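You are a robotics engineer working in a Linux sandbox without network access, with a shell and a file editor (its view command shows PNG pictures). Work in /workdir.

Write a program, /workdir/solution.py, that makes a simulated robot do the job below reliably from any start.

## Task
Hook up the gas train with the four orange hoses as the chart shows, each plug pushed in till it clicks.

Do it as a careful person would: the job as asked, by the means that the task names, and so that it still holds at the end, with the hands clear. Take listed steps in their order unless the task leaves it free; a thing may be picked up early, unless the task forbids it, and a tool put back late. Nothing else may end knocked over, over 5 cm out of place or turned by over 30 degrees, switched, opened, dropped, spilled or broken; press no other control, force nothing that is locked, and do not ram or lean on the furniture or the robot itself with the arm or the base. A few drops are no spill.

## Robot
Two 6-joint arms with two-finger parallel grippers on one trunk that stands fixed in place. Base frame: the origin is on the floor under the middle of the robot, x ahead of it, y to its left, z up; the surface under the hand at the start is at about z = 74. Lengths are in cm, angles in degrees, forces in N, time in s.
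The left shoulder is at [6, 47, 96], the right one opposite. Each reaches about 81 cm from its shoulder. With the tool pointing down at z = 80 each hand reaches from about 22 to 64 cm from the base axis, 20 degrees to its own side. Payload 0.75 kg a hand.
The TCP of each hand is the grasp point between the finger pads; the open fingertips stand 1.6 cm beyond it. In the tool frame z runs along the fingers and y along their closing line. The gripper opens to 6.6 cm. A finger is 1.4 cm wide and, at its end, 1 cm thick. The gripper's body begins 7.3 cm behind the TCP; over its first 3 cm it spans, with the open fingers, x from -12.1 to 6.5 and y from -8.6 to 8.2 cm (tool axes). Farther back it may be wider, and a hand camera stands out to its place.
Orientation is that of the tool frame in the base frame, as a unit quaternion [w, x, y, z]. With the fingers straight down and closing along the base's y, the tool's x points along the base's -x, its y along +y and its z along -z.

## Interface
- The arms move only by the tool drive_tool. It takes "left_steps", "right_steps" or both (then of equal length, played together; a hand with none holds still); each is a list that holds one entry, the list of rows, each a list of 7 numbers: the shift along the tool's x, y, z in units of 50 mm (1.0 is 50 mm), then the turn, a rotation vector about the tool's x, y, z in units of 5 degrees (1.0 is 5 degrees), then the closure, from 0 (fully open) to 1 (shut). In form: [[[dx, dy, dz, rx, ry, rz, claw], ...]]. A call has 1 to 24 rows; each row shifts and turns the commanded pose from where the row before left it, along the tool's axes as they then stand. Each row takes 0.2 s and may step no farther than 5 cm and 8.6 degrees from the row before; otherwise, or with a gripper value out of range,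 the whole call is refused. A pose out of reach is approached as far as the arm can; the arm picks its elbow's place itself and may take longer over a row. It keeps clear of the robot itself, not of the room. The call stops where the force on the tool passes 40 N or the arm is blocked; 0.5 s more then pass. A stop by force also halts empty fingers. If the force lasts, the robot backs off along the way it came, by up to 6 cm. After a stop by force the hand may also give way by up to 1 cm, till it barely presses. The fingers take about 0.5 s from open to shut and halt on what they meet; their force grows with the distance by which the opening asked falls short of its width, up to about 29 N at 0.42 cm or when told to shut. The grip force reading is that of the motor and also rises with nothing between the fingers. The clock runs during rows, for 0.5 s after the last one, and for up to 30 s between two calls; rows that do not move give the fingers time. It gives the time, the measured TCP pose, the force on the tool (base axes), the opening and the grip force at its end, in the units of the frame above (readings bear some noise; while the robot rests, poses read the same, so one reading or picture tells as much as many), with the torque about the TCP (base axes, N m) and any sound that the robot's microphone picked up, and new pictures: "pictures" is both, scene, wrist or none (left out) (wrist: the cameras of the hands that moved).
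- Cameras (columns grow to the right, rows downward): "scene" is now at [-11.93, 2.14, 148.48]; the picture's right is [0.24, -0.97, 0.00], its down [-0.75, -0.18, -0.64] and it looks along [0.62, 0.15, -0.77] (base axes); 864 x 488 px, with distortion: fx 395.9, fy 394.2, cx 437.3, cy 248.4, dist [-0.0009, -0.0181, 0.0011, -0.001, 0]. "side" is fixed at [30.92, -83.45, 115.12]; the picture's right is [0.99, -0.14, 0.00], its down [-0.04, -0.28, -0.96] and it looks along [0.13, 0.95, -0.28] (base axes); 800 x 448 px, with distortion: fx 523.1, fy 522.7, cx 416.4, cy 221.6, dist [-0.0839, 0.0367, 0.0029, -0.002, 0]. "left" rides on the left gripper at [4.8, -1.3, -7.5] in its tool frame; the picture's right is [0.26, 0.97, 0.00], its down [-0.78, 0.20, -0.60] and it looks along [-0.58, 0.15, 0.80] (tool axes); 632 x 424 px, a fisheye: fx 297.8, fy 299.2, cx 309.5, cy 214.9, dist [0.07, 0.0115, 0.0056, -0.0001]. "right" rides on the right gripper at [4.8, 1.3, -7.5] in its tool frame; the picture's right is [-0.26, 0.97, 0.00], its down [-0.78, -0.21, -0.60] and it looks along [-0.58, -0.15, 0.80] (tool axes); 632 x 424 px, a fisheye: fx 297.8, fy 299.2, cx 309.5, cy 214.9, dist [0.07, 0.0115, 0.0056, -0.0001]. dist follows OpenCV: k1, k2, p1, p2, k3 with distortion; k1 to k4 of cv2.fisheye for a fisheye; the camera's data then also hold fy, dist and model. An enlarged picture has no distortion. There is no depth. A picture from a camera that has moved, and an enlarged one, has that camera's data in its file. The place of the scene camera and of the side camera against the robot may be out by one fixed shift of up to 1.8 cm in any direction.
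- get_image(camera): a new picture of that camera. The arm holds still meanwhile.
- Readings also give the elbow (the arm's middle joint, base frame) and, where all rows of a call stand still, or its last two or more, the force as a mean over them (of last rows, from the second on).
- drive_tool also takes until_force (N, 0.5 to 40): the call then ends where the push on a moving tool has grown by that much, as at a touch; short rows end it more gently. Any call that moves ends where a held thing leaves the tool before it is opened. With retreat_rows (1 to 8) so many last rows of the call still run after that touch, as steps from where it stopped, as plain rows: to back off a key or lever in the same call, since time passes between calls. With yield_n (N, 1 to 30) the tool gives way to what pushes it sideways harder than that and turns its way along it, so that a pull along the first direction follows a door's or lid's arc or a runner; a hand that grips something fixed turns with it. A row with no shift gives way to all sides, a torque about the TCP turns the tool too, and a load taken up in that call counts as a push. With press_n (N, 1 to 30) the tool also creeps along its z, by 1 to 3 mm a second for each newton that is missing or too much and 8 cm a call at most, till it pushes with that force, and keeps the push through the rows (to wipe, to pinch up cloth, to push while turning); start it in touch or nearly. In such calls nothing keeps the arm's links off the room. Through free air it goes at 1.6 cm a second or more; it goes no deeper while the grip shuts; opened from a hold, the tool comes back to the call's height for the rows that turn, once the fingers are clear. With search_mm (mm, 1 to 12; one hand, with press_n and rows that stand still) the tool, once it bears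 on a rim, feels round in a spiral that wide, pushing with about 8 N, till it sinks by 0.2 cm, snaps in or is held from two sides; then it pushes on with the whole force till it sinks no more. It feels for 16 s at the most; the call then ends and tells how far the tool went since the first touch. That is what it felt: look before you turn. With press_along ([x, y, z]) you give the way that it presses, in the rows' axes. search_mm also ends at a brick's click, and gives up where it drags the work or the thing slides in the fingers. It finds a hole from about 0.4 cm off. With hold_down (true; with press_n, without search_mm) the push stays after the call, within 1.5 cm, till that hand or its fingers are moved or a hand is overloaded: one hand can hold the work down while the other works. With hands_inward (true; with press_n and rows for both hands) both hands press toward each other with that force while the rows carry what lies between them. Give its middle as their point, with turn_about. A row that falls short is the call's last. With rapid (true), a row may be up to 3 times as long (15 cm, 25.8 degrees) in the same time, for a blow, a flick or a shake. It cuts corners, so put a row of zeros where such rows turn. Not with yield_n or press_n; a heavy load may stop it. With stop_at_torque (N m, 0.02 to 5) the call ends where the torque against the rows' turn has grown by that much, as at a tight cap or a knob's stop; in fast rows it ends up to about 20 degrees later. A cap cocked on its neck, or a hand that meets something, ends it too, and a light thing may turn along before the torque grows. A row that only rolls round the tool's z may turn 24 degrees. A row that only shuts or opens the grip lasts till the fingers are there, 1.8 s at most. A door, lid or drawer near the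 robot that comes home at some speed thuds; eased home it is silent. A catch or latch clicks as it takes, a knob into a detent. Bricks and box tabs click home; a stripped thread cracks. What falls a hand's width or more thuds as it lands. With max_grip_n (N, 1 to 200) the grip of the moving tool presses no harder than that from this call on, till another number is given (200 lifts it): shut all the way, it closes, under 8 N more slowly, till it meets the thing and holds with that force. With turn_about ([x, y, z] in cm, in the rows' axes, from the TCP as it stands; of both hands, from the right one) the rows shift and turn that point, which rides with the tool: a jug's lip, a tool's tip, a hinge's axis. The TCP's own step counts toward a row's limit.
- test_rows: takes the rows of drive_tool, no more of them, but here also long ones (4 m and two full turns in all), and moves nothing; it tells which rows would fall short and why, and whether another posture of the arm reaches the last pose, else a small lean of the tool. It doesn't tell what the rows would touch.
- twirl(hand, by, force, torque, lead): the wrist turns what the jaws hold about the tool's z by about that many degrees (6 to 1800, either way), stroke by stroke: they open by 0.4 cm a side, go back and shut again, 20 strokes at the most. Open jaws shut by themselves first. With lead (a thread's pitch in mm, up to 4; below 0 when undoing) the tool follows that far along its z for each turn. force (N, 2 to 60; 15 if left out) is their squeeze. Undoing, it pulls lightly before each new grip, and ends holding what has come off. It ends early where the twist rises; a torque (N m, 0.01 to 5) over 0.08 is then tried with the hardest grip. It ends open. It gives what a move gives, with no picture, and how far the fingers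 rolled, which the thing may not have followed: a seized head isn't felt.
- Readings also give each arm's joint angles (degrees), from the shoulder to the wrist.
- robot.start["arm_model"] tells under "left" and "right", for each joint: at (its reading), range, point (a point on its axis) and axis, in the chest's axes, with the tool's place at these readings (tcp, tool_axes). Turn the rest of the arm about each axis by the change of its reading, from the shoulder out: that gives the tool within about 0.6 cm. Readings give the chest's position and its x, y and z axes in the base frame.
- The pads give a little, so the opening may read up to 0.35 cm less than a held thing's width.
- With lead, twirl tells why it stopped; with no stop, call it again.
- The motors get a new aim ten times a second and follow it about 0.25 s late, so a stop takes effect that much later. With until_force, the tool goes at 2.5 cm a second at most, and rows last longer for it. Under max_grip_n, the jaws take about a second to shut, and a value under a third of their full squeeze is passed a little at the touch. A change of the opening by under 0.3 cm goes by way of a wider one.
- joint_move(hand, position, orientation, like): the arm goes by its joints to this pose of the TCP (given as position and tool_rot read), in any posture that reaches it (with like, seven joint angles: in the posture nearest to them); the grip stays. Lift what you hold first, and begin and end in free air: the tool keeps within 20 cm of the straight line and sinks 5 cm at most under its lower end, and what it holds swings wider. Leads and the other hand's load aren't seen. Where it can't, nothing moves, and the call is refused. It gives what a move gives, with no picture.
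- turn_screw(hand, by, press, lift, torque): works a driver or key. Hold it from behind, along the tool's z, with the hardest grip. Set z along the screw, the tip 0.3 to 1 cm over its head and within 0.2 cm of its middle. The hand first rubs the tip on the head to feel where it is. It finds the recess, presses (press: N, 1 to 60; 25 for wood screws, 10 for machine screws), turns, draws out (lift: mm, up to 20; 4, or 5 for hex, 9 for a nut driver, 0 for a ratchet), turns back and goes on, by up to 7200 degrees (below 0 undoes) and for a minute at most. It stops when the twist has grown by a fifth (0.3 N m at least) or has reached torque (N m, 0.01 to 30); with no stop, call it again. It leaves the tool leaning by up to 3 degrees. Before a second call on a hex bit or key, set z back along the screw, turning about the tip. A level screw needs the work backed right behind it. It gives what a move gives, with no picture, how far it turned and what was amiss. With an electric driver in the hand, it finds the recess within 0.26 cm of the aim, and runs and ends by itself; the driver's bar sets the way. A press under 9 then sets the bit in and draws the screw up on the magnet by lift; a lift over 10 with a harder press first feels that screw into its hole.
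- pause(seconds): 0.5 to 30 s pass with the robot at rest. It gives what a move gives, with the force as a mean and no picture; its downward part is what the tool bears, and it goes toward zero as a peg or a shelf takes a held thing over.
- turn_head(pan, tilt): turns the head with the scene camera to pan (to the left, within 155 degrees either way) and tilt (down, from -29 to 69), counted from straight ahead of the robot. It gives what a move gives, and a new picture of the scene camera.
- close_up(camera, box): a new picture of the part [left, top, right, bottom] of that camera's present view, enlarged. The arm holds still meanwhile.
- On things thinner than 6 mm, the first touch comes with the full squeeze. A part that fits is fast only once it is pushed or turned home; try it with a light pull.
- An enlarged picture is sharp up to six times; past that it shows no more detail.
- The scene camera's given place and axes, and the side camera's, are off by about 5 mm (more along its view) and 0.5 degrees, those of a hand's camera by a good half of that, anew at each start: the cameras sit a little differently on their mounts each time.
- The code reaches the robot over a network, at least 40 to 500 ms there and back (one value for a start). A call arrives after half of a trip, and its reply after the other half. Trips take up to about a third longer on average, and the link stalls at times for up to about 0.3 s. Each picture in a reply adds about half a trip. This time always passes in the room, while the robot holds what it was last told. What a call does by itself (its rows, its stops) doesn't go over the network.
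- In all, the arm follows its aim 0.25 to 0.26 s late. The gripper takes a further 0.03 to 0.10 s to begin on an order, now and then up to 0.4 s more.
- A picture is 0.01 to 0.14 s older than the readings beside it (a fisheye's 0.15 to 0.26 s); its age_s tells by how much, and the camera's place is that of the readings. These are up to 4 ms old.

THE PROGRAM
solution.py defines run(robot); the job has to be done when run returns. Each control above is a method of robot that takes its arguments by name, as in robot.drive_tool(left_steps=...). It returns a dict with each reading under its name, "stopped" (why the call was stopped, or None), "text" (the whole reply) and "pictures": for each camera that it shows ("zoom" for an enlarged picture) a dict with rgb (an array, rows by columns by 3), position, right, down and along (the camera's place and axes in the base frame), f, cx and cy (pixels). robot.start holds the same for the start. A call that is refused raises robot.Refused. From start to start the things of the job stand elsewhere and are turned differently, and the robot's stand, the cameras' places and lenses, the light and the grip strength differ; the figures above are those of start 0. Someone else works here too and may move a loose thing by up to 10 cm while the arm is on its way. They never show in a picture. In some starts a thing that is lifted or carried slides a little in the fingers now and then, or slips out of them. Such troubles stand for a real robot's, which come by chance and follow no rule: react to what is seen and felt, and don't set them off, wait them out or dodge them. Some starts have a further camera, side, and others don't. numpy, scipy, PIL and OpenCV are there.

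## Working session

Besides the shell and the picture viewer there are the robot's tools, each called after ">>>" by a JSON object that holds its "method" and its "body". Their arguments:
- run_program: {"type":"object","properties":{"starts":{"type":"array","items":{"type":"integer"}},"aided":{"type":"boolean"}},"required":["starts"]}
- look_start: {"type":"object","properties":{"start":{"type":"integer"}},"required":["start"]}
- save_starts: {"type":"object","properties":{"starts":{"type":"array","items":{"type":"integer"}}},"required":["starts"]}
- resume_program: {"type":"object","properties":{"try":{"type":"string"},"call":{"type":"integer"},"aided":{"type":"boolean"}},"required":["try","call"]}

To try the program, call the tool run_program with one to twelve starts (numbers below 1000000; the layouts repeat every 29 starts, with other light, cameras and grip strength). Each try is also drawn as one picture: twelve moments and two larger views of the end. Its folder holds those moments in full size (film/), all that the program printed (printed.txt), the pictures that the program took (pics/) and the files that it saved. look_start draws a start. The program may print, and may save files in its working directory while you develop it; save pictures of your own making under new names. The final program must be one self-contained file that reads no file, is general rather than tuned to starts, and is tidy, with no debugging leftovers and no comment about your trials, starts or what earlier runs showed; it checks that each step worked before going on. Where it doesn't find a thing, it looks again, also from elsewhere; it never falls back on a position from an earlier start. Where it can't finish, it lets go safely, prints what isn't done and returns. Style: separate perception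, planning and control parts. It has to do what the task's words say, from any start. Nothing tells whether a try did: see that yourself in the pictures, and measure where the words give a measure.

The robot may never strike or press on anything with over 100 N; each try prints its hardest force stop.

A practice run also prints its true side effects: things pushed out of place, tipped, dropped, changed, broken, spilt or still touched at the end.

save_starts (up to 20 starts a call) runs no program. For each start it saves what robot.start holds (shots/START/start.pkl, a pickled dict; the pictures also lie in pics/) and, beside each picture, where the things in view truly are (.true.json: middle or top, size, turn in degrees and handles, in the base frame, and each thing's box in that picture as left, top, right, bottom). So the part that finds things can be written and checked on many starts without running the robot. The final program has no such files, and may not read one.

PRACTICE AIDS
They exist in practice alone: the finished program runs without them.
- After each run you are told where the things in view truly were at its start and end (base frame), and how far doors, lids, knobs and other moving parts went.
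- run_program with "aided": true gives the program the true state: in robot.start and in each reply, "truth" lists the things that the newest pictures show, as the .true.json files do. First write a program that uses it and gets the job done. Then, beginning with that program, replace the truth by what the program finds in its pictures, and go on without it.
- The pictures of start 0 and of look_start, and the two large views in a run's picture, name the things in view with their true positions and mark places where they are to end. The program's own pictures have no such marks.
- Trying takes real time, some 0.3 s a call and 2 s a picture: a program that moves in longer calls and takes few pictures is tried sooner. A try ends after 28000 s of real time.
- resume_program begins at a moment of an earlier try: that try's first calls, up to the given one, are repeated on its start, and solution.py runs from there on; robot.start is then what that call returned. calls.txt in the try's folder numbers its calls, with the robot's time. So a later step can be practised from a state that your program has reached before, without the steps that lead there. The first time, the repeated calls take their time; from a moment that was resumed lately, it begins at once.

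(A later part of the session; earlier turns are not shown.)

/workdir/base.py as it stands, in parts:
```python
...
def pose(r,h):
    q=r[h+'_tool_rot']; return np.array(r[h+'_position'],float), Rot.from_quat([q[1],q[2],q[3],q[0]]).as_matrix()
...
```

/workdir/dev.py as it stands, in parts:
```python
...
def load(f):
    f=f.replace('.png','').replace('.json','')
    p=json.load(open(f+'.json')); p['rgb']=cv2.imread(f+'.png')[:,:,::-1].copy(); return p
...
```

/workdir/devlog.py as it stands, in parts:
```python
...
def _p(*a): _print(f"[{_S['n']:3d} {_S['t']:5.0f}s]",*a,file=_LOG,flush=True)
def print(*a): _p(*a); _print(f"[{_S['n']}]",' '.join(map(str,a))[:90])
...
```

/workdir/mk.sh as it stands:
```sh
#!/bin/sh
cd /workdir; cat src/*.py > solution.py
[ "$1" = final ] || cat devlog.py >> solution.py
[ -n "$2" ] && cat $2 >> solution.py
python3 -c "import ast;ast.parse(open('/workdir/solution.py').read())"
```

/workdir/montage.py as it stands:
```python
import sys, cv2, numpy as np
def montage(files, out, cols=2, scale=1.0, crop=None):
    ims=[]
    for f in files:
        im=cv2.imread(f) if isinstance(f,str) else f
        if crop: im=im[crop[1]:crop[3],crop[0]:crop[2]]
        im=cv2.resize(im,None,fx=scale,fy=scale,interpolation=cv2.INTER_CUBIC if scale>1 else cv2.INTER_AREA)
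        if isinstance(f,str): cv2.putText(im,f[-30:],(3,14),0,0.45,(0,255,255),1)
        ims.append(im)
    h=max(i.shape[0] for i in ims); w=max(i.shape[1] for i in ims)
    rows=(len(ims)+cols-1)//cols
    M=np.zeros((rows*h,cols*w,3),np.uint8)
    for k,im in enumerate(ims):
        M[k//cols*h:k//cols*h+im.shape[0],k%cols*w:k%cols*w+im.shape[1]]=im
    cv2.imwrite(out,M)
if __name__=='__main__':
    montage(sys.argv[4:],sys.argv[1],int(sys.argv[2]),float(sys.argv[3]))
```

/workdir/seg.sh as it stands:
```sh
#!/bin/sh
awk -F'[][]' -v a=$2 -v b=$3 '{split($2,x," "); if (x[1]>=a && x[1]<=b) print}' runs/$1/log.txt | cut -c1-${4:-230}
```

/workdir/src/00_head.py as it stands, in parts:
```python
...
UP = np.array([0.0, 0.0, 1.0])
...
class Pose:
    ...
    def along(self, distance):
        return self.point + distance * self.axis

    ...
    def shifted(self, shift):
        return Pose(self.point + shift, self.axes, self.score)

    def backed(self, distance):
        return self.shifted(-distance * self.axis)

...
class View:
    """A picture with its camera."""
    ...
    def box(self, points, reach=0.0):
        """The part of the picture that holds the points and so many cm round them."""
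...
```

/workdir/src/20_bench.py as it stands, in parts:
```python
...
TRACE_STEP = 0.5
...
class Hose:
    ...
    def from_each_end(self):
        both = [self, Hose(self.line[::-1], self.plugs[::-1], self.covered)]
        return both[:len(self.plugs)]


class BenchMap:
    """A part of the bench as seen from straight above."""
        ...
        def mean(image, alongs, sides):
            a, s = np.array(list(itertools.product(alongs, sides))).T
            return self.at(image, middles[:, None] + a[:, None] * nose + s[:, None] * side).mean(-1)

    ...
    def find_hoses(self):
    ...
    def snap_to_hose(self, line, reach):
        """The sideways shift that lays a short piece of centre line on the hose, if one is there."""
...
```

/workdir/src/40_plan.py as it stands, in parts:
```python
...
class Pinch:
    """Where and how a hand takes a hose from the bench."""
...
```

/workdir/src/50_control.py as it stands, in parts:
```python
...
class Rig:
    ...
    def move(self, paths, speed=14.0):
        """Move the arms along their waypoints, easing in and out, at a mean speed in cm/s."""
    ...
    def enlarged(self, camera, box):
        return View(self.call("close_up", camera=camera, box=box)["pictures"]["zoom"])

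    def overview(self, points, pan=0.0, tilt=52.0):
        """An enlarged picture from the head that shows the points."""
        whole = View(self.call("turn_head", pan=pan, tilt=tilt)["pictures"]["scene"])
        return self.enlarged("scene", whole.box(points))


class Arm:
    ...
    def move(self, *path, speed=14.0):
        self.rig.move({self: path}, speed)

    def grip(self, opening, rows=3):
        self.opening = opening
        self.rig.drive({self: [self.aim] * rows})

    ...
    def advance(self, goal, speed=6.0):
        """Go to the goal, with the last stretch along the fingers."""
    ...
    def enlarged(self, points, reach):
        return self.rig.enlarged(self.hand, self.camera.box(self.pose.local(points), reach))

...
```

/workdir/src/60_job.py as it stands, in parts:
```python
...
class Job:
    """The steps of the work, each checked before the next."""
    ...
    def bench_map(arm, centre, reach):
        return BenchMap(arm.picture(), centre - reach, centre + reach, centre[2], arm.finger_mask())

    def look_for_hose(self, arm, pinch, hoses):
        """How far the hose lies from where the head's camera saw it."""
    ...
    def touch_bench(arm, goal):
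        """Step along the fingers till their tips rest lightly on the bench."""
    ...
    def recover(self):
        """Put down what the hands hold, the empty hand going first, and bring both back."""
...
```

```bash
cd /workdir; ./seg.sh 028_start12 110 195 210; ls runs/028_start12/pics | head -5
```

```text
[110   216s]     l [43.14 21.31 92.81] F[2 2 4] w1.58 q[ 52  10 123 -85  42 118] 
[111   217s]     l [43.14 21.31 92.66] F[2 0 6] w1.58 q[ 52  11 123 -85  42 118] 
[112   218s]     l [43.16 21.31 92.54] F[ 3 -1  7] w1.58 q[ 52  11 123 -85  42 117] 
[113   219s]     l [43.17 21.33 92.44] F[ 2  3 10] w1.58 q[ 52  11 123 -85  42 117] 
[114   220s]     l [43.18 21.33 92.42] F[ 2 -1 12] w1.58 q[ 52  11 123 -85  42 118] 
[115   221s]     l [43.16 21.3  92.08] F[ 6 -2 10] w1.58 q[ 52  11 123 -85  42 117] ['heard: snap']
[116   222s]     l [43.1  21.33 91.97] F[ 6 -1 12] w1.58 q[ 52  12 123 -84  42 118] 
[117   224s]     l [43.09 21.3  91.96] F[-4  4  1] w1.57 q[ 52  12 123 -84  42 117] 
[118   226s]     l [43.11 21.36 91.99] F[0 1 0] w2.67 q[ 52  12 123 -84  42 117] 
[119   227s]     l [37.81 21.03 95.68] F[ 3 -4 -2] w2.67 q[ 60   2 126 -75  49 112] 
[120   231s]     l [ 27.77  43.01 103.41] F[ 0 -1 -2] w2.67 q[  9 -26 120   1  86   9] 
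[122   232s] OPEN [1, 3, 4, 5, 6, 7]
[122   232s] == begin_link []
[122   232s] find_hoses [([[30.7, 13.3], [28.2, -17.2]], 0.08), ([[23.5, -11.6], [23.4, 19.1]], 0.1), ([[21.9, 10.7]], 1.0)]
[122   232s] PLAN (1, 3) right heading 20 arch 132.0 pinch [29.75  6.89 74.37] long 22.5 hd -102 tip 0 lean 0 open 2.8 cpu 1.3
[122   232s] == pinch_hose []
[123   241s]     l [30.73 13.86 92.72] F[-2  2  1] w2.86 q[ 53  14  97   0  68 -48] 
[124   243s]     l [30.99 13.52 90.68] F[1 0 3] w2.86 q[ 53  16  98   0  64 -48] 
[125   243s] shift_from (array([0.31, 0.7 , 0.  ]), [array([22.23, 11.4 ]), array([30.86, 13.93])])
[126   246s]     l [30.07  7.59 83.53] F[-1  2  2] w2.86 q[ 59  31  90   0  60 -44] 
[127   246s] snap_to_hose [ 0.24 -0.05  0.  ]
[128   247s]     l [30.29  7.3  78.83] F[0 0 1] w2.86 q[ 59  36  90   0  54 -43] 
[129   247s] snap_to_hose [ 0.09 -0.02  0.  ]
[130   249s]     l [30.26  7.35 77.23] F[ 1 -1  2] w2.86 q[ 59  38  91   0  50 -43] 
[131   249s] snap_to_hose [ 0.05 -0.01  0.  ]
[131   249s] == touch_bench []
[132   250s]     l [30.42  7.52 76.39] F[ 0 -1  2] w2.86 q[ 58  39  92   0  49 -43] 
[133   251s]     l [30.43  7.52 76.01] F[2 0 2] w2.86 q[ 58  39  92   0  49 -43] 
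[134   252s]     l [30.42  7.57 75.66] F[-2  1  6] w2.86 q[ 58  40  92   0  48 -43] 
[135   253s]     l [30.44  7.56 75.66] F[-4  6 14] w2.88 q[ 58  40  92   0  48 -43] 
[136   254s]     l [30.43  7.56 75.66] F[-2  3  9] w2.89 q[ 58  40  92   0  48 -43] 
[137   255s]     l [30.43  7.56 75.66] F[-2  3  9] w2.89 q[ 58  40  92   0  48 -43] 
[138   256s]     l [29.66  7.6  75.62] F[-5  4 13] w0.5 q[ 59  40  92   0  49 -43] 
[139   258s]     l [29.97  8.28 78.42] F[-1  1 -5] w0.5 q[ 58  36  92   0  54 -43] 
[139   258s] == hand_over []
[140   264s]     l [ 18.63   7.45 105.27] F[ 2 -4  0] w0.49 q[ 79  -5 102 -17  59  34] 
[141   265s]     l [ 18.36   7.64 105.78] F[ 2 -2 -2] w0.49 q[ 80  -6 102 -18  60  37] 
[141   265s] == spot_hanging_plug [20]
[142   270s]     r [16.34 -6.71 93.85] F[ 2 -6  1] w6.62 q[102  18 115 -74  73 116] 
[143   272s]     r [17.15 -4.9  92.8 ] F[ 1 -5  2] w6.62 q[100  22 112 -75  71 116] 
[144   272s] PlugFinder find [33.8  -2.86 89.18] [ 0.2   0.01 -0.98] s0.45 d[5.65 0.64 0.18] true [27.5, -4.8, 89.0] yaw -9.0 tilt 20
[144   272s] == take_plug [20]
[145   277s]     r [28.89 -3.96 91.48] F[ 0 -3  1] w5.0 q[ 82  24 113 -92  58 124] 
[146   277s] PlugFinder find [30.77 -2.96 90.38] [ 0.58  0.18 -0.79] s0.41 d[-3.03 -0.1   1.2 ] true [27.9, -4.5, 89.1] yaw -8.0 tilt 20
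[147   283s]     r [29.96 -3.18 90.65] F[-1 -4  3] w5.0 q[  82   35  114 -113   74  147] 
[148   283s] PlugFinder find None true [27.8, -4.6, 89.1] yaw -8.0 tilt 20
[149   283s] PlugFinder find [27.7  -4.64 89.41] [ 0.18 -0.26 -0.95] s0.62 d[-3.07 -1.68 -0.97] true [27.8, -4.6, 89.1] yaw -8.0 tilt 20
[150   290s]     r [26.92 -5.   89.89] F[-1 -5  2] w5.0 q[  86   29  118 -100   68  134] 
[151   290s] PlugFinder find [27.54 -4.58 89.41] [ 0.2  -0.26 -0.94] s0.61 d[-0.16  0.06  0.  ] true [27.7, -4.6, 89.2] yaw -8.0 tilt 20
[152   294s]     r [26.99 -4.87 89.82] F[ 0 -4  3] w1.58 q[  86   29  117 -100   67  134] 
[153   297s]     l [17.98  7.99 94.34] F[ 1 -1  3] w0.49 q[ 81  -1 120 -27  37  51] | r [27.4  -3.85 95.4 ] F[-1  1 -4] w1.58 q[ 82  15 111 -78  52 114] 
[154   298s]     l [17.97  7.95 94.26] F[1 0 2] w3.5 q[ 81  -1 120 -28  37  52] 
[155   303s]     l [ 28.09  42.88 103.75] F[ 3 -2  0] w3.5 q[ 10 -26 119   1  86  10] 
[155   303s] == plug_in [3, 20]
[156   305s]     r [37.39 -1.59 96.53] F[-3 -5  0] w1.58 q[ 69  22 100 -81  42 107] 
[157   306s]     r [38.37 -1.32 95.73] F[-3 -5  1] w1.58 q[ 68  23  99 -82  41 108] 
[158   306s] PlugFinder locate [39.17 -1.58 95.28] [-0.1  -0.05 -0.99] s0.67 d[ 0.25 -0.47  0.16] true [39.1, -1.6, 95.0] yaw -11.0 tilt 9
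[158   306s] PortFinder locate [42.03  0.02 90.07] [ 0.01 -0.01  1.  ] s0.70 d[-0.1  -0.08 -0.16] 
[158   306s] sight nose(ahead,left,up) [-3.35 -0.53  2.79] tilt [-2. -1.] held [-0.    0.52 -0.18] [-4.  0.]
[159   310s]     r [40.76  0.13 94.73] F[-4 -6  1] w1.58 q[ 66  28  95 -87  40 112] 
[160   310s] PlugFinder locate [41.57 -0.07 94.3 ] [-0.09 -0.03 -1.  ] s0.68 d[-0.    0.04  0.  ] true [41.6, -0.1, 94.1] yaw -10.0 tilt 6
[160   310s] PortFinder locate [42.14  0.06 89.98] [ 0.05 -0.    1.  ] s0.64 d[ 0.12  0.04 -0.09] 
[160   310s] sight nose(ahead,left,up) [-0.64  0.1   1.86] tilt [ 0. -1.] held [ 0.    0.5  -0.18] [-5.  0.]
[161   313s]     r [41.33  0.25 93.7 ] F[-4 -6  1] w1.58 q[ 66  30  94 -88  39 113] 
[162   315s]     r [41.35  0.41 93.85] F[-2 -5  2] w1.58 q[ 66  30  94 -88  39 114] 
[163   315s] PlugFinder locate [42.1   0.19 93.33] [-0.03 -0.   -1.  ] s0.66 d[-0.06  0.01 -0.08] true [42.2, 0.2, 93.1] yaw -11.0 tilt 6
[163   315s] PortFinder locate [42.14  0.04 89.86] [ 0.05 -0.01  1.  ] s0.57 d[ 0.05 -0.   -0.17] 
[163   315s] sight nose(ahead,left,up) [-0.01  0.21  1.01] tilt [0. 0.] held [-0.02  0.49 -0.15] [-5.  1.]
[164   318s]     r [41.56  0.18 93.22] F[-3 -5  2] w1.58 q[ 65  30  94 -89  40 114] 
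[165   318s] PlugFinder locate [42.33 -0.01 92.77] [-0.12 -0.01 -0.99] s0.65 d[-0.02  0.04  0.01] true [42.4, 0.0, 92.5] yaw -11.0 tilt 7
[165   318s] PortFinder locate [42.1   0.02 89.54] [-0.02 -0.01  1.  ] s0.49 d[-0.   -0.02 -0.43] 
[165   318s] sight nose(ahead,left,up) [ 0.08 -0.08  0.82] tilt [-2.  0.] held [-0.02  0.48 -0.16] [-6.  1.]
[166   323s]     r [41.76  0.38 92.95] F[-3 -6  1] w1.58 q[ 65  31  93 -88  40 114] 
[167   323s] PlugFinder locate [42.5   0.15 92.47] [-0.13 -0.02 -0.99] s0.66 d[-0.04 -0.01 -0.01] true [42.6, 0.1, 92.3] yaw -11.0 tilt 7
[167   323s] PortFinder locate [42.18  0.02 89.6 ] [ 0.03 -0.    1.  ] s0.50 d[ 0.08 -0.    0.05] 
[167   323s] sight nose(ahead,left,up) [0.25 0.04 0.52] tilt [-2.  0.] held [-0.03  0.48 -0.15] [-7.  0.]
[167   323s] line_up ((0.22, 0.0), np.float64(0.5228355628977))
[167   323s] == push_home [np.float64(0.5228355628977)]
[168   326s]     r [41.88  0.35 92.42] F[-2 -5  4] w1.58 q[ 65  32  93 -89  40 114] 
[169   327s]     r [41.9   0.35 92.13] F[-2 -5  7] w1.58 q[ 65  32  93 -88  39 114] 
[170   328s]     r [41.91  0.34 92.1 ] F[-2 -3  7] w1.58 q[ 65  32  93 -88  39 114] 
[171   330s]     r [41.9   0.34 92.12] F[ 4  5 -4] w1.58 q[ 65  32  93 -88  39 113] 
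[172   332s]     r [41.76  0.37 93.35] F[-2 -7  1] w1.58 q[ 65  30  93 -87  40 112] 
[173   332s] PlugFinder locate [42.54  0.1  92.87] [-0.09 -0.01 -1.  ] s0.66 d[ 0.02 -0.04 -0.01] true [42.6, 0.1, 92.7] yaw -12.0 tilt 6
[173   332s] PortFinder locate [42.14  0.   89.43] [-0.01 -0.01  1.  ] s0.50 d[-0.   -0.02 -0.14] 
[173   332s] sight nose(ahead,left,up) [0.23 0.04 0.96] tilt [-3.  0.] held [-0.03  0.49 -0.15] [-7.  0.]
[174   336s]     r [41.86  0.36 92.94] F[-2 -7  1] w1.58 q[ 65  31  93 -87  40 113] 
[175   336s] PlugFinder locate [42.62  0.12 92.49] [-0.11 -0.02 -0.99] s0.64 d[-0.01 -0.    0.02] true [42.7, 0.1, 92.3] yaw -12.0 tilt 6
[175   336s] PortFinder locate [42.17  0.   89.53] [ 0.03 -0.    1.  ] s0.50 d[ 0.03 -0.01  0.  ] 
[175   336s] sight nose(ahead,left,up) [ 0.29 -0.01  0.56] tilt [-4.  0.] held [-0.03  0.49 -0.16] [-8.  0.]
[176   340s]     r [41.97  0.47 92.9 ] F[-3 -6  0] w1.58 q[ 65  31  92 -87  40 112] 
[177   340s] PlugFinder locate [42.76  0.22 92.43] [-0.11 -0.02 -0.99] s0.65 d[ 0.02 -0.    0.  ] true [42.8, 0.2, 92.2] yaw -12.0 tilt 7
[177   340s] PortFinder locate [42.82  0.05 89.41] [ 0.03 -0.    1.  ] s0.50 d[ 0.67  0.03 -0.11] 
[177   340s] sight nose(ahead,left,up) [-0.23  0.24  0.63] tilt [-4.  0.] held [-0.03  0.49 -0.16] [-8.  0.]
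[178   345s]     r [42.79  0.47 92.9 ] F[-4 -5  1] w1.58 q[ 64  32  91 -87  39 112] 
[179   345s] PlugFinder locate [43.59  0.24 92.45] [-0.1  -0.01 -1.  ] s0.62 d[0.03 0.02 0.02] true [43.6, 0.2, 92.2] yaw -12.0 tilt 6
[179   345s] PortFinder locate [42.23  0.   89.88] [ 0.05 -0.01  1.  ] s0.57 d[-0.58 -0.05  0.47] 
[179   345s] sight nose(ahead,left,up) [ 1.13 -0.16  0.19] tilt [-3.  0.] held [-0.02  0.49 -0.16] [-8.  0.]
[180   348s]     r [41.97  0.41 93.18] F[-3 -6  1] w1.58 q[ 65  31  92 -87  40 113] 
[181   348s] PlugFinder locate [42.74  0.18 92.74] [-0.11 -0.01 -0.99] s0.64 d[-0.01  0.01  0.02] true [42.8, 0.2, 92.5] yaw -12.0 tilt 6
[181   348s] PortFinder locate [42.78  0.16 89.46] [ 0.02 -0.01  1.  ] s0.48 d[ 0.54  0.16 -0.42] 
[181   348s] sight nose(ahead,left,up) [-0.25  0.08  0.87] tilt [-4.  0.] held [-0.02  0.49 -0.17] [-8.  0.]
[182   353s]     r [42.69  0.55 92.75] F[-2 -4  2] w1.58 q[ 65  32  91 -88  40 113] 
[183   353s] PlugFinder locate [43.48  0.32 92.3 ] [-0.1  -0.01 -1.  ] s0.64 d[0.01 0.01 0.01] true [43.5, 0.3, 92.1] yaw -12.0 tilt 6
[183   353s] PortFinder locate [42.22  0.   89.86] [ 0.04 -0.01  1.  ] s0.53 d[-0.56 -0.16  0.4 ] 
[183   353s] sight nose(ahead,left,up) [ 1.07 -0.05  0.07] tilt [-4.  0.] held [-0.02  0.48 -0.17] [-8.  0.]
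[184   357s]     r [42.08  0.36 93.16] F[-3 -5  1] w1.58 q[ 65  31  92 -88  40 113] 
[185   357s] PlugFinder locate [42.84  0.13 92.62] [-0.09 -0.01 -1.  ] s0.65 d[-0.02 -0.   -0.09] true [42.9, 0.1, 92.4] yaw -12.0 tilt 6
[185   357s] PortFinder locate [42.89  0.04 89.25] [ 0.04 -0.    1.  ] s0.46 d[ 0.67  0.04 -0.61] 
[185   357s] sight nose(ahead,left,up) [-0.24  0.16  1.04] tilt [-3.  0.] held [-0.02  0.48 -0.15] [-9.  0.]
[186   361s]     r [42.74  0.48 92.68] F[-3 -5  2] w1.58 q[ 64  32  91 -87  40 113] 
[187   361s] PlugFinder locate [43.48  0.21 92.19] [-0.11 -0.01 -0.99] s0.62 d[-0.03 -0.03 -0.02] true [43.6, 0.2, 92.0] yaw -13.0 tilt 6
[187   361s] PortFinder locate [42.42  0.04 89.58] [ 0.02 -0.03  1.  ] s0.51 d[-0.47  0.    0.33] 
[187   361s] sight nose(ahead,left,up) [ 0.86 -0.1   0.26] tilt [-4.  0.] held [-0.03  0.49 -0.14] [-9.  0.]
[188   365s]     r [42.23  0.45 92.87] F[-2 -4  1] w1.58 q[ 65  32  92 -88  40 113] 
[189   365s] PlugFinder locate [43.03  0.21 92.4 ] [-0.11 -0.01 -0.99] s0.63 d[0.03 0.   0.01] true [43.1, 0.2, 92.2] yaw -12.0 tilt 6
[189   365s] PortFinder locate [42.98  0.01 89.32] [ 0.13 -0.1   0.99] s0.48 d[ 0.56 -0.04 -0.26] 
[189   365s] sight nose(ahead,left,up) [-0.16  0.26  0.67] tilt [-3. -1.] held [-0.02  0.49 -0.15] [-9.  0.]
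[190   369s]     r [42.83  0.47 92.69] F[-3 -4  1] w1.58 q[ 64  33  91 -87  40 113] 
[190   369s] Setback: the plug could not be lined up with the red port of the washer
[190   369s] == recover []
[191   371s]     r [42.75  0.4  92.87] F[-1  0 -5] w1.58 q[ 64  32  90 -84  40 109] 
[192   374s]     r [31.63 -3.96 94.65] F[ 0 -9  0] w1.58 q[ 79  36  78 -59  86 115] 
[193   379s]     r [ 31.28 -12.73  79.83] F[0 2 1] w1.58 q[ 77  41 105 -67  69 144] 
[194   380s]     r [ 31.3  -12.85  79.76] F[0 0 1] w2.67 q[ 77  41 105 -67  68 145] 
[195   381s]     r [ 30.69 -13.42  80.05] F[ 2  0 -2] w2.67 q[ 78  41 105 -65  70 144] ["right hand out of reach, approached as far as the arm can: row 2 (row 2: the arm would meet the robot's body; short by 0.
[195   381s] Setback: a pose was out of reach
[195   381s] == recover []ls: cannot access 'runs/028_start12/pics': No such file or directory
```

```bash
cd /workdir; ./seg.sh 028_start9 306 324 150; ./seg.sh 028_start9 401 418 150 | tail -16; ./seg.sh 028_start9 494 514 150 | tail -18;  ./seg.sh 028_start2 303 311 150; for i in $(seq 0 28); do [ -f shots/$i/pics/000_side.png ] && echo -n "$i "; done; ls shots/9 shots/9/pics
```

```text
[306   659s] OPEN [0, 2]
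[306   659s] == begin_link []
[306   659s] find_hoses [([[26.8, 15.6], [25.7, -15.0]], 0.05)]
[306   659s] PLAN (0, 2) left heading 5 arch -120.0 pinch [26.31 -7.21 74.37] long 21.5 hd 83 tip 0 lean 20 open 2.8 cpu 1.2
[306   659s] == pinch_hose []
[307   667s]     r [ 31.88 -16.24  91.73] F[-4 -5  0] w2.78 q[ 42  21  91  15  82 -45] 
[308   669s]     r [ 31.32 -15.88  89.59] F[0 1 3] w2.78 q[ 43  22  94  16  77 -45] 
[309   669s] shift_from (array([ 1.29, -0.59,  0.  ]), [array([ 26.98, -15.55])])
[310   673s]     r [30.91 -7.98 83.25] F[ 0 -1  2] w2.78 q[ 50  38  80  17  74 -40] 
[311   673s] snap_to_hose [-0.07  0.01  0.  ]
[312   675s]     r [28.94 -7.95 78.49] F[1 0 2] w2.78 q[ 52  41  85  19  66 -40] 
[313   675s] snap_to_hose [-0.39  0.04  0.  ]
[314   677s]     r [28.27 -7.75 76.93] F[1 0 2] w2.78 q[ 53  42  86  19  64 -41] 
[315   677s] snap_to_hose [-0.12  0.01  0.  ]
[315   677s] == touch_bench []
[316   679s]     r [27.57 -7.83 76.25] F[1 1 2] w2.78 q[ 54  42  87  20  62 -41] 
[317   680s]     r [27.55 -7.88 75.96] F[ 0 -4  7] w2.77 q[ 54  43  87  20  62 -41] 
[318   682s]     r [27.57 -7.88 75.94] F[-2 -7 12] w2.7 q[ 54  43  87  20  62 -41] 
[319   683s]     r [27.57 -7.88 75.95] F[-2 -5  9] w2.72 q[ 54  43  87  20  62 -41] 
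[320   684s]     r [27.57 -7.88 75.95] F[-2 -6 10] w2.74 q[ 54  43  87  20  62 -41] 
[321   686s]     r [27.58 -7.87 75.74] F[ 0 -4  8] w1.56 q[ 54  43  87  20  62 -41] 
[322   687s]     r [27.58 -7.87 75.73] F[ 0 -4  9] w1.56 q[ 53  43  87  20  62 -41] 
[323   689s]     r [27.55 -7.87 75.54] F[-2 -6  6] w0.02 q[ 53  43  87  20  62 -41] 
[324   691s]     r [28.1  -8.34 78.2 ] F[ 1  0 -3] w0.02 q[ 52  41  85  19  68 -40] 
[324   691s] Setback: the fingers did not close on one hose
[324   691s] == recover []
[406   844s] snap_to_hose [-0.25  0.02  0.  ]
[407   847s]     r [ 28.45 -11.94  78.46] F[1 1 2] w2.8 q[ 48  38  92  22  67 -48] 
[408   847s] snap_to_hose [-0.31  0.03  0.  ]
[409   849s]     r [ 27.48 -11.83  76.87] F[1 1 2] w2.8 q[ 48  40  94  24  64 -49] 
[410   849s] snap_to_hose [-0.18  0.02  0.  ]
[410   849s] == touch_bench []
[411   851s]     r [ 26.94 -11.7   76.16] F[0 0 2] w2.8 q[ 49  40  94  24  63 -49] 
[412   852s]     r [ 26.92 -11.76  76.08] F[3 0 9] w2.79 q[ 49  40  94  24  63 -50] 
[413   853s]     r [ 26.92 -11.76  76.08] F[2 0 7] w2.8 q[ 49  40  94  24  63 -50] 
[414   854s]     r [ 26.92 -11.76  76.09] F[ 0 -3  7] w2.8 q[ 49  40  94  24  63 -50] 
[415   856s]     r [ 26.85 -11.82  75.8 ] F[ 0 -4  6] w1.56 q[ 49  40  94  24  63 -50] 
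[416   858s]     r [ 26.85 -11.82  75.8 ] F[-1 -3  8] w1.55 q[ 49  40  94  24  63 -50] 
[417   859s]     r [ 26.89 -11.78  75.58] F[1 0 4] w0.0 q[ 49  41  95  24  62 -50] 
[418   861s]     r [ 27.8  -12.31  78.4 ] F[ 0  1 -3] w0.0 q[ 48  38  92  22  69 -48] 
[418   861s] Setback: the fingers did not close on one hose
[418   861s] == recover []
[500  1012s]     r [ 28.38 -10.44  78.34] F[1 0 2] w2.8 q[ 49  40  90  24  67 -45] 
[501  1012s] snap_to_hose [-0.31  0.05  0.  ]
[502  1014s]     r [ 27.24 -10.24  76.95] F[2 0 2] w2.8 q[ 50  40  91  24  64 -45] 
[503  1014s] snap_to_hose [-0.12  0.02  0.  ]
[503  1014s] == touch_bench []
[504  1016s]     r [ 26.82 -10.25  76.2 ] F[2 0 2] w2.8 q[ 50  41  92  25  63 -45] 
[505  1017s]     r [ 26.8  -10.3   76.06] F[ 2 -2  9] w2.74 q[ 50  41  92  25  63 -46] 
[506  1019s]     r [ 26.79 -10.3   76.06] F[4 2 6] w2.74 q[ 50  41  92  25  63 -46] 
[507  1020s]     r [ 26.8  -10.3   76.04] F[4 0 8] w2.73 q[ 50  41  93  25  62 -46] 
[508  1022s]     r [ 26.71 -10.4   75.79] F[2 0 4] w1.6 q[ 50  41  93  25  62 -46] 
[509  1023s]     r [ 26.71 -10.4   75.79] F[ 0 -2  6] w1.59 q[ 50  41  93  25  62 -46] 
[510  1025s]     r [ 26.69 -10.37  75.6 ] F[ 1 -1  2] w0.53 q[ 50  41  93  25  62 -46] 
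[511  1027s]     r [ 27.56 -10.98  78.3 ] F[ 0  0 -4] w0.52 q[ 49  39  91  24  68 -45] 
[511  1027s] == hand_over []
[512  1032s]     r [ 25.98  -9.69 103.36] F[ 1  0 -4] w0.52 q[ 62  -4 105  -2  53   3] 
[512  1032s] == spot_hanging_plug [5]
[513  1038s]     l [20.75  1.71 92.22] F[1 4 2] w6.61 q[ 94  40  83 -65  91 109] 
[514  1039s]     l [22.14  0.5  91.05] F[0 8 1] w6.61 q[ 93  42  80 -66  90 109] 
[303   623s]     l [29.53 -3.97 82.14] F[-2  5  2] w2.75 q[ 55  52  57  31  74 -40] 
[304   623s] snap_to_hose [ 0.15  0.01 -0.  ]
[305   626s]     l [27.67 -5.3  78.  ] F[-5  8  2] w2.75 q[ 57  57  57  32  70 -40] 
[306   626s] snap_to_hose [ 0.23  0.01 -0.  ]
[307   628s]     l [27.37 -5.84 77.13] F[-5 11  5] w2.75 q[ 58  58  56  32  68 -40] 
[308   628s] snap_to_hose [ 0.02  0.   -0.  ]
[308   628s] == touch_bench []
[309   630s]     l [27.41 -5.88 77.09] F[-3 12 14] w2.66 q[ 58  58  56  32  68 -40] 
[310   631s]     l [27.47 -5.9  77.05] F[-2 18 26] w2.52 q[ 58  58  56  33  68 -40] 
[311   633s]     l [27.41 -5.86 77.14] F[0 1 6] w2.74 q[ 58  58  56  33  68 -40] ['stopped in row 3 (left hand): the force on the tool passed its limi
[311   633s] Setback: stopped in row 3 (left hand): the force on the tool passed its limit at 46 N (the readings are from after the stop); the command
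[311   633s] == recover []
0 1 2 3 4 5 6 7 8 9 10 11 12 13 14 15 16 17 18 19 20 21 22 23 24 25 26 27 28 shots/9:
pics
start.pkl

shots/9/pics:
000_left.json
000_left.png
000_left.true.json
000_right.json
000_right.png
000_right.true.json
000_scene.json
000_scene.png
000_scene.true.json
000_side.json
000_side.png
000_side.true.json
```

```bash
cd /workdir; cat dev.py; cat t_plan.py; grep -h "PLAN" runs/02[0-8]*/log.txt | awk '{for(i=1;i<=NF;i++) if($i=="lean") print $(i+1)}' | sort -n | uniq -c
```

```text
import glob, json, pickle, sys, time
for _f in sorted(glob.glob('/workdir/src/*.py')): exec(compile(open(_f).read(),_f,'exec'))
np.set_printoptions(precision=2,suppress=True,linewidth=200)
from montage import montage
def load(f):
    f=f.replace('.png','').replace('.json','')
    p=json.load(open(f+'.json')); p['rgb']=cv2.imread(f+'.png')[:,:,::-1].copy(); return p
def true_plugs(s):
    T={}
    for f in glob.glob(f'/workdir/shots/{s%29}/pics/*.true.json'):
        for t in json.load(open(f))['things']:
            if t['name']=='hose plug': T[tuple(t['centre'])]=t
    return list(T.values())
def draw(view,fits,scale=1.0,gamma=0.7):
    im=(255*(view.rgb[:,:,::-1]/255.)**gamma).astype(np.uint8); im=cv2.resize(im,None,fx=scale,fy=scale,interpolation=cv2.INTER_CUBIC)
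    for outline,f in fits:
        if f is None: continue
        eye=(f.axes.T@(view.pose.point-f.point))[None]
        for ends,w,_,rnd,dark in outline(eye):
            P=view.project(ends[0]@f.axes.T+f.point); w=np.broadcast_to(w,(1,len(P)))[0]
            for (a,b),k in zip(P,w):
                if k>0: cv2.line(im,tuple(np.round(((a+.5)*scale-.5)*16).astype(int)),tuple(np.round(((b+.5)*scale-.5)*16).astype(int)),(0,255,0) if dark>0 else (255,0,255),1,cv2.LINE_AA,4)
    return im
def records(d):
    """recorded fits of a try, each with its view"""
    R=pickle.load(open(d+'/rec.pkl','rb')); Z=[(f,json.load(open(f))) for f in sorted(glob.glob(d+'/pics/*_zoom.json'))]
    for r in R:
        m=[f for f,j in Z if np.allclose(j['position'],r['cam'],atol=.006) and np.allclose([j['cx'],j['cy']],r['centre'],atol=.06)]
        r['file']=m[0] if m else None
    return R
from dev import *
for d in sys.argv[1:]:
    v=View(load(sorted(glob.glob(d+'/pics/*_zoom.png'))[0])); sh,P=true_to_scale(v,find_ports(v)); v=v.placed(v.pose.shifted(sh)); rack=Rack(P)
    H=BenchMap(v,*rack.forecourt).find_hoses(); links=list(LINKS); o=[]
    while links and H:
        t=time.time(); p=plan_link(rack,links,H,[])
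        if not p: o.append('NONE fetch %s'%bool(plan_fetch(rack,H,[]))); break
        k=p.pinch; lifted,line,plug=plan_handover(rack,p)
        rack.plugged.add(p.first)
        line,dp=dangling(rack,p.first,p.arch); s2=plan_second_plug(rack,p.second,dp,p.arch)
        o.append(f"{p.link[0]}{p.hand[0]}{p.heading} t{k.tip} l{k.lean} o{k.opening:.1f} r{min(rack.clearance(k.pose().backed(b).world(BODY_POINTS)) for b in range(8)):.1f} j{joint_room(k.hand,[lifted]):.0f},{catch_room(p.hand,rack,[gripping(plug,p.heading),watching(plug,p.heading)])[0]:.0f} {s2 and s2[0][0]}{s2 and s2[1:]} {time.time()-t:.0f}s")
        rack.plugged.add(p.second); links.remove(p.link); H=[h for h in H if h.plugs[0] not in k.hose.plugs]
    print(d[-7:],sorted(open_ports(v,P))==list(range(8)),' | '.join(o))
     11 -26
      5 -20
      4 -10
     49 0
     10 10
     11 20
      4 26
```

```bash
cd /workdir; cp -r src old/src4; cat > x_pinch.py <<'EOF'

def _run(robot):
    job=Job(robot)
    for hand,end,dist,lean in (("right",1,5.5,20),("right",1,1.0,20),("right",1,5.5,12),("left",0,1.0,20),("left",0,5.5,20),("left",0,5.5,12)):
        view=job.overview(); hoses=BenchMap(view,*job.rack.forecourt).find_hoses()
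        whole=min((h for h in hoses if len(h.plugs)==2),key=lambda h:h.line[:,0].mean())
        ends=sorted(whole.from_each_end(),key=lambda h:-h.line[0,1]); hose=ends[end]
        pinch=Pinch(hand,hose,int(dist/TRACE_STEP),0,0,2.8); pinch.lean=lean*np.sign(pinch.heading)
        _p('TRY',hand,dist,pinch.lean,pinch.spot); arm=job.arms[hand]
        def shots():
            p=arm.pose.along(1.0); robot.close_up(camera='side',box=View(robot.start['pictures']['side']).box([p],5.0)); arm.enlarged([p],2.5)
        try:
            arm.opening = pinch.opening
            shift = job.look_for_hose(arm, pinch, hoses)
            for height, reach in ((8.0, 1.3), (3.2, 1.1), (1.6, 0.8)):
                arm.advance(pinch.pose(shift).backed(height))
                shift = shift + job.bench_map(arm, pinch.spot + shift, 5.0).snap_to_hose(pinch.piece + shift, reach)
            job.touch_bench(arm, pinch.pose(shift))
            shots()
            for opening in (1.6, 0.0):
                drop = (arm.opening - max(opening, 0.5)) / 2 * abs(np.sin(np.radians(pinch.lean)))
                arm.move(arm.aim.shifted(-drop * UP), speed=3.0)
                arm.grip(opening, rows=4)
                shots()
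            arm.move(arm.aim.backed(2.0), speed=5.0)
            print('RESULT',hand,dist,lean,arm.width)
            arm.move(arm.aim.backed(-1.0), speed=5.0)
        except Setback as s: print(s)
        job.recover()
EOF
./mk.sh dev x_pinch.py
```

```text
(no output)
```

>>> {"method": "run_program", "body": {"starts": [9], "aided": true}}

```text
start 9: the program ran to its end; ended at 278 s after 183 calls; force stops 0; side effects: none; picture: runs/029_start9/film.png
truly, at the start (base frame, cm): orange hose middle [37.3, 16.7, 74.4]; hose plug middle [37.7, 32.2, 74.7], turned 179.0 degrees; hose plug middle [37.0, 1.2, 74.7], turned 179.0 degrees; orange hose middle [34.3, 8.6, 74.4]; hose plug middle [35.2, 24.1, 74.7], turned 177.0 degrees; hose plug middle [33.5, -6.9, 74.7], turned 177.0 degrees; orange hose middle [31.5, 2.0, 74.4]; hose plug middle [30.8, 17.5, 74.7], turned -177.0 degrees; hose plug middle [32.3, -13.4, 74.7], turned -177.0 degrees; orange hose middle [26.5, 0.9, 74.4]; hose plug middle [27.1, 16.4, 74.7], turned 178.0 degrees; hose plug middle [26.0, -14.6, 74.7], turned 178.0 degrees
truly, at the end (base frame, cm): orange hose middle [37.3, 16.7, 74.4]; hose plug middle [37.7, 32.2, 74.7], turned 179.0 degrees; hose plug middle [37.0, 1.2, 74.7], turned 179.0 degrees; orange hose middle [34.3, 8.6, 74.4]; hose plug middle [35.2, 24.1, 74.7], turned 177.0 degrees; hose plug middle [33.5, -6.9, 74.7], turned 177.0 degrees; orange hose middle [31.5, 2.0, 74.4]; hose plug middle [30.8, 17.5, 74.7], turned -177.0 degrees; hose plug middle [32.3, -13.4, 74.7], turned -177.0 degrees; orange hose middle [26.2, 0.3, 74.4]; hose plug middle [28.5, 15.6, 74.7], turned 170.0 degrees; hose plug middle [25.6, -15.1, 74.7],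 turned -178.0 degrees; ampoule case middle [33.5, 52.0, 74.9], turned -10.0 degrees; pressure plate middle [45.0, -51.0, 75.1], turned -90.0 degrees; brown mailer right inner wall middle [34.8, 61.3, 74.1], turned to 0.0 degrees (shut 90.0, open 0.0); brown mailer right wall top middle [34.8, 64.5, 74.1], turned to 0.0 degrees (shut 90.0, open 0.0)
truly, parts that move: brown mailer right inner wall turns from 90 (shut) to 0 (open) degrees: 0 at the start, 0 to 0 on the way, 0 at the end; brown mailer right wall top turns from 90 (shut) to 0 (open) degrees: 0 at the start, 0 to 0 on the way, 0 at the end; brown mailer right outer wall turns from 90 (shut) to 0 (open) degrees: -0 at the start, -0 to -0 on the way, -0 at the end; brown mailer right front ear turns from 90 (shut) to 0 (open) degrees: -0 at the start, -0 to -0 on the way, -0 at the end
[27] RESULT right 5.5 20 0.0
[57] RESULT right 1.0 20 0.67
[88] RESULT right 5.5 12 0.55
[118] RESULT left 1.0 20 0.5
[148] RESULT left 5.5 20 0.0
[178] RESULT left 5.5 12 0.56
```

```bash
cd /workdir; ls runs/029_start9/pics/*zoom.png | tr '\n' ' '; rm -f v/a.png; python3 - <<'EOF'
from dev import *
fs=[f for f in sorted(glob.glob('runs/029_start9/pics/*_zoom.png'))]
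info=[(f,json.load(open(f[:-4]+'.json'))['position']) for f in fs]
side=[f for f,p in info if p[1]<-70]; hand=[f for f,p in info if p[1]>-70 and p[2]<100]
print(len(side),len(hand))
ims=[]
for k in (0,1,2,3,4,5,12,13,14):
    a=cv2.resize(cv2.imread(side[k]),(330,330)); b=cv2.resize(cv2.imread(hand[k]),(330,330)); ims.append(np.hstack([a,b]))
rows=[np.hstack(ims[i:i+3]) for i in (0,3,6)]
cv2.imwrite('v/a.png',(255*(np.vstack(rows)/255.)**0.7).astype(np.uint8))
EOF
```

```text
runs/029_start9/pics/003_zoom.png runs/029_start9/pics/020_zoom.png runs/029_start9/pics/021_zoom.png runs/029_start9/pics/025_zoom.png runs/029_start9/pics/026_zoom.png runs/029_start9/pics/030_zoom.png runs/029_start9/pics/031_zoom.png runs/029_start9/pics/041_zoom.png runs/029_start9/pics/057_zoom.png runs/029_start9/pics/058_zoom.png runs/029_start9/pics/061_zoom.png runs/029_start9/pics/063_zoom.png runs/029_start9/pics/066_zoom.png runs/029_start9/pics/067_zoom.png runs/029_start9/pics/077_zoom.png runs/029_start9/pics/094_zoom.png runs/029_start9/pics/095_zoom.png runs/029_start9/pics/099_zoom.png runs/029_start9/pics/100_zoom.png runs/029_start9/pics/103_zoom.png runs/029_start9/pics/104_zoom.png runs/029_start9/pics/114_zoom.png runs/029_start9/pics/129_zoom.png runs/029_start9/pics/130_zoom.png runs/029_start9/pics/133_zoom.png runs/029_start9/pics/135_zoom.png runs/029_start9/pics/138_zoom.png runs/029_start9/pics/139_zoom.png runs/029_start9/pics/148_zoom.png runs/029_start9/pics/163_zoom.png runs/029_start9/pics/164_zoom.png runs/029_start9/pics/167_zoom.png runs/029_start9/pics/168_zoom.png runs/029_start9/pics/171_zoom.png runs/029_start9/pics/172_zoom.png runs/029_start9/pics/181_zoom.png runs/029_start9/pics/195_zoom.png runs/029_start9/pics/196_zoom.png runs/029_start9/pics/200_zoom.png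 runs/029_start9/pics/201_zoom.png runs/029_start9/pics/204_zoom.png runs/029_start9/pics/205_zoom.png 0 18Traceback (most recent call last):
  File "<stdin>", line 8, in <module>
IndexError: list index out of range
```

View /workdir/v/a.png

```text
The path /workdir/v/a.png does not exist. Please provide a valid path.
```

```bash
cd /workdir; rm -f v/a.png; python3 - <<'EOF'
from dev import *
fs=[f for f in sorted(glob.glob('runs/029_start9/pics/*_zoom.png'))]
info=[(f,json.load(open(f[:-4]+'.json'))['position']) for f in fs]
print(info[:3])
k=[f for i,(f,p) in enumerate(info) if i%7]
side,hand=k[0::2],k[1::2]
ims=[]
for k in (0,1,2,3,4,5,12,13,14):
    a=cv2.resize(cv2.imread(side[k]),(330,330)); b=cv2.resize(cv2.imread(hand[k]),(330,330)); ims.append(np.hstack([a,b]))
rows=[np.hstack(ims[i:i+3]) for i in (0,3,6)]
cv2.imwrite('v/a.png',(255*(np.vstack(rows)/255.)**0.7).astype(np.uint8))
EOF
```

```text
[('runs/029_start9/pics/003_zoom.png', [-11.86, 0.0, 148.25]), ('runs/029_start9/pics/020_zoom.png', [7.27, 80.7, 127.91]), ('runs/029_start9/pics/021_zoom.png', [28.14, -13.12, 83.45])]
```

View /workdir/v/a.png

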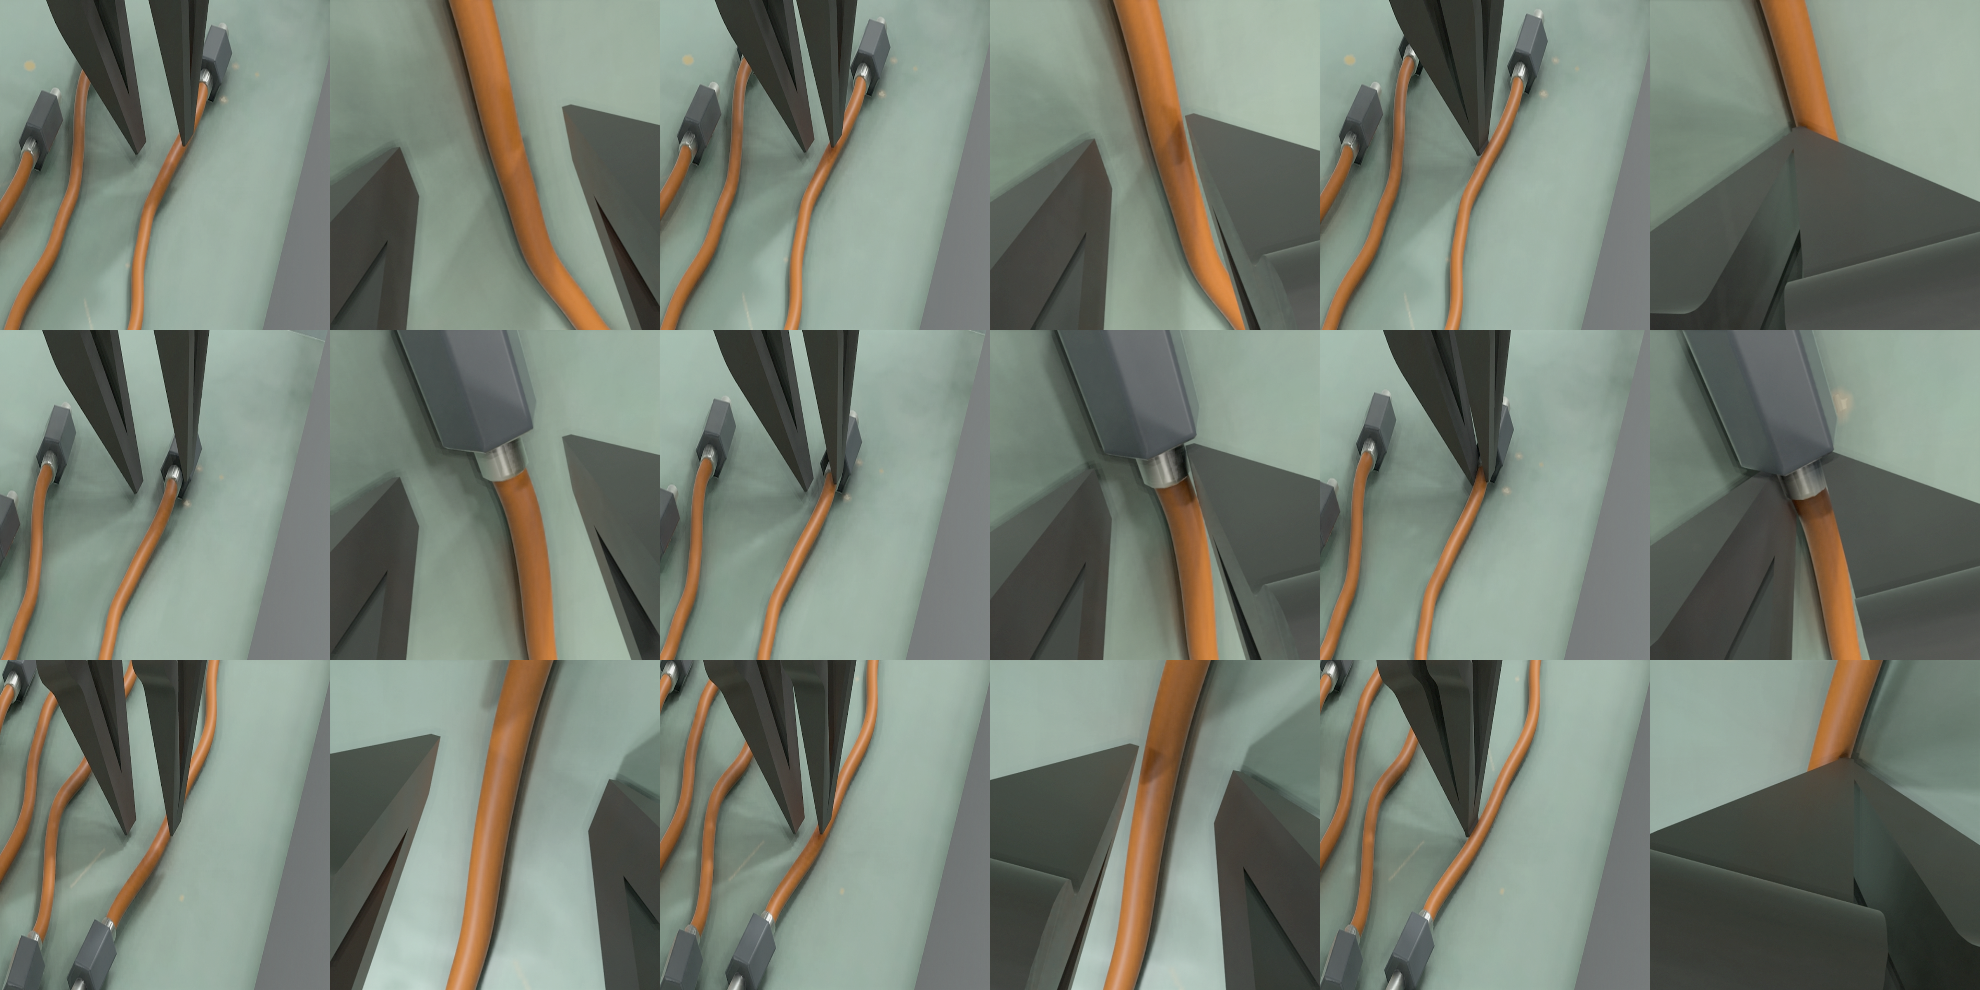

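```bash
cd /workdir; sed -n 160,168p runs/028_start12/calls.txt | cut -c1-250; cat > solution.py <<'EOF'
def run(robot):
    robot.get_image(camera='right')
EOF
```

```text
160 309.6 s close_up
161 312.8 s drive_tool
162 315.0 s drive_tool
163 315.1 s close_up
164 318.5 s drive_tool
165 318.6 s close_up
166 323.0 s drive_tool
167 323.1 s close_up
168 325.7 s drive_tool
```

>>> {"method": "resume_program", "body": {"try": "028_start12", "call": 189, "aided": true}}

```text
start 12: the program ran to its end; ended at 363 s after 1 calls; force stops 0; side effects: gt hose1 b is still touched; picture: runs/030_start12/film.png
truly, at the start (base frame, cm): orange hose middle [32.9, 8.3, 74.4]; hose plug middle [31.2, 23.7, 74.7], turned -174.0 degrees; hose plug middle [34.6, -7.1, 74.7], turned -174.0 degrees; orange hose middle [30.0, -2.0, 74.4]; hose plug middle [31.6, 13.4, 74.7], turned 174.0 degrees; hose plug middle [28.4, -17.4, 74.7], turned 174.0 degrees; orange hose middle [23.9, 3.8, 74.4]; hose plug middle [24.0, 19.3, 74.7], turned 180.0 degrees; hose plug middle [23.8, -11.7, 74.7], turned 180.0 degrees; orange hose middle [20.4, -4.5, 74.4]; hose plug middle [22.4, 10.9, 74.7], turned 173.0 degrees; hose plug middle [18.5, -19.8, 74.7], turned 173.0 degrees; ampoule case middle [28.5, 42.0, 74.9], turned -10.0 degrees
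truly, at the end (base frame, cm): orange hose middle [42.4, 14.9, 98.7]; hose plug middle [42.4, 21.0, 90.8], turned 22.0 degrees; hose plug middle [42.5, 8.0, 90.9], turned 90.0 degrees; orange hose middle [42.5, 9.0, 94.7]; hose plug middle [41.1, 17.2, 83.7], turned 27.0 degrees; hose plug middle [43.2, 0.2, 92.3], turned -14.0 degrees; orange hose middle [23.9, 3.8, 74.4]; hose plug middle [24.0, 19.3, 74.7], turned 180.0 degrees; hose plug middle [23.8, -11.7, 74.7], turned 180.0 degrees; orange hose middle [20.4, -4.5, 74.4]; hose plug middle [22.4, 10.9, 74.7], turned 173.0 degrees; hose plug middle [18.5, -19.8, 74.7], turned 173.0 degrees; ampoule case middle [28.5, 42.0, 74.9], turned -10.0 degrees; brown mailer right inner wall middle [29.8, 51.3, 74.1], turned to 0.0 degrees (shut 90.0, open 0.0); brown mailer right wall top middle [29.8, 54.5, 74.1], turned to 0.0 degrees (shut 90.0, open 0.0); brown mailer right outer wall middle [29.8, 57.7, 74.1], turned to -0.0 degrees (shut 90.0, open 0.0)
truly, parts that move: brown mailer right inner wall turns from 90 (shut) to 0 (open) degrees: 0 at the start, 0 to 0 on the way, 0 at the end; brown mailer right wall top turns from 90 (shut) to 0 (open) degrees: 0 at the start, 0 to 0 on the way, 0 at the end; brown mailer right outer wall turns from 90 (shut) to 0 (open) degrees: -0 at the start, -0 to -0 on the way, -0 at the end
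```

```bash
cd /workdir; ls runs/030_start12 runs/030_start12/pics runs/030_start12/film | head -60
```

```text
runs/030_start12:
calls.txt
film
film.png
pics
printed.txt
solution.py

runs/030_start12/film:
00_0s.png
01_23s.png
02_41s.png
03_74s.png
04_93s.png
05_116s.png
06_142s.png
07_170s.png
08_210s.png
09_269s.png
10_321s.png
11_363s.png

runs/030_start12/pics:
224_zoom.json
224_zoom.png
225_right.json
225_right.png
```

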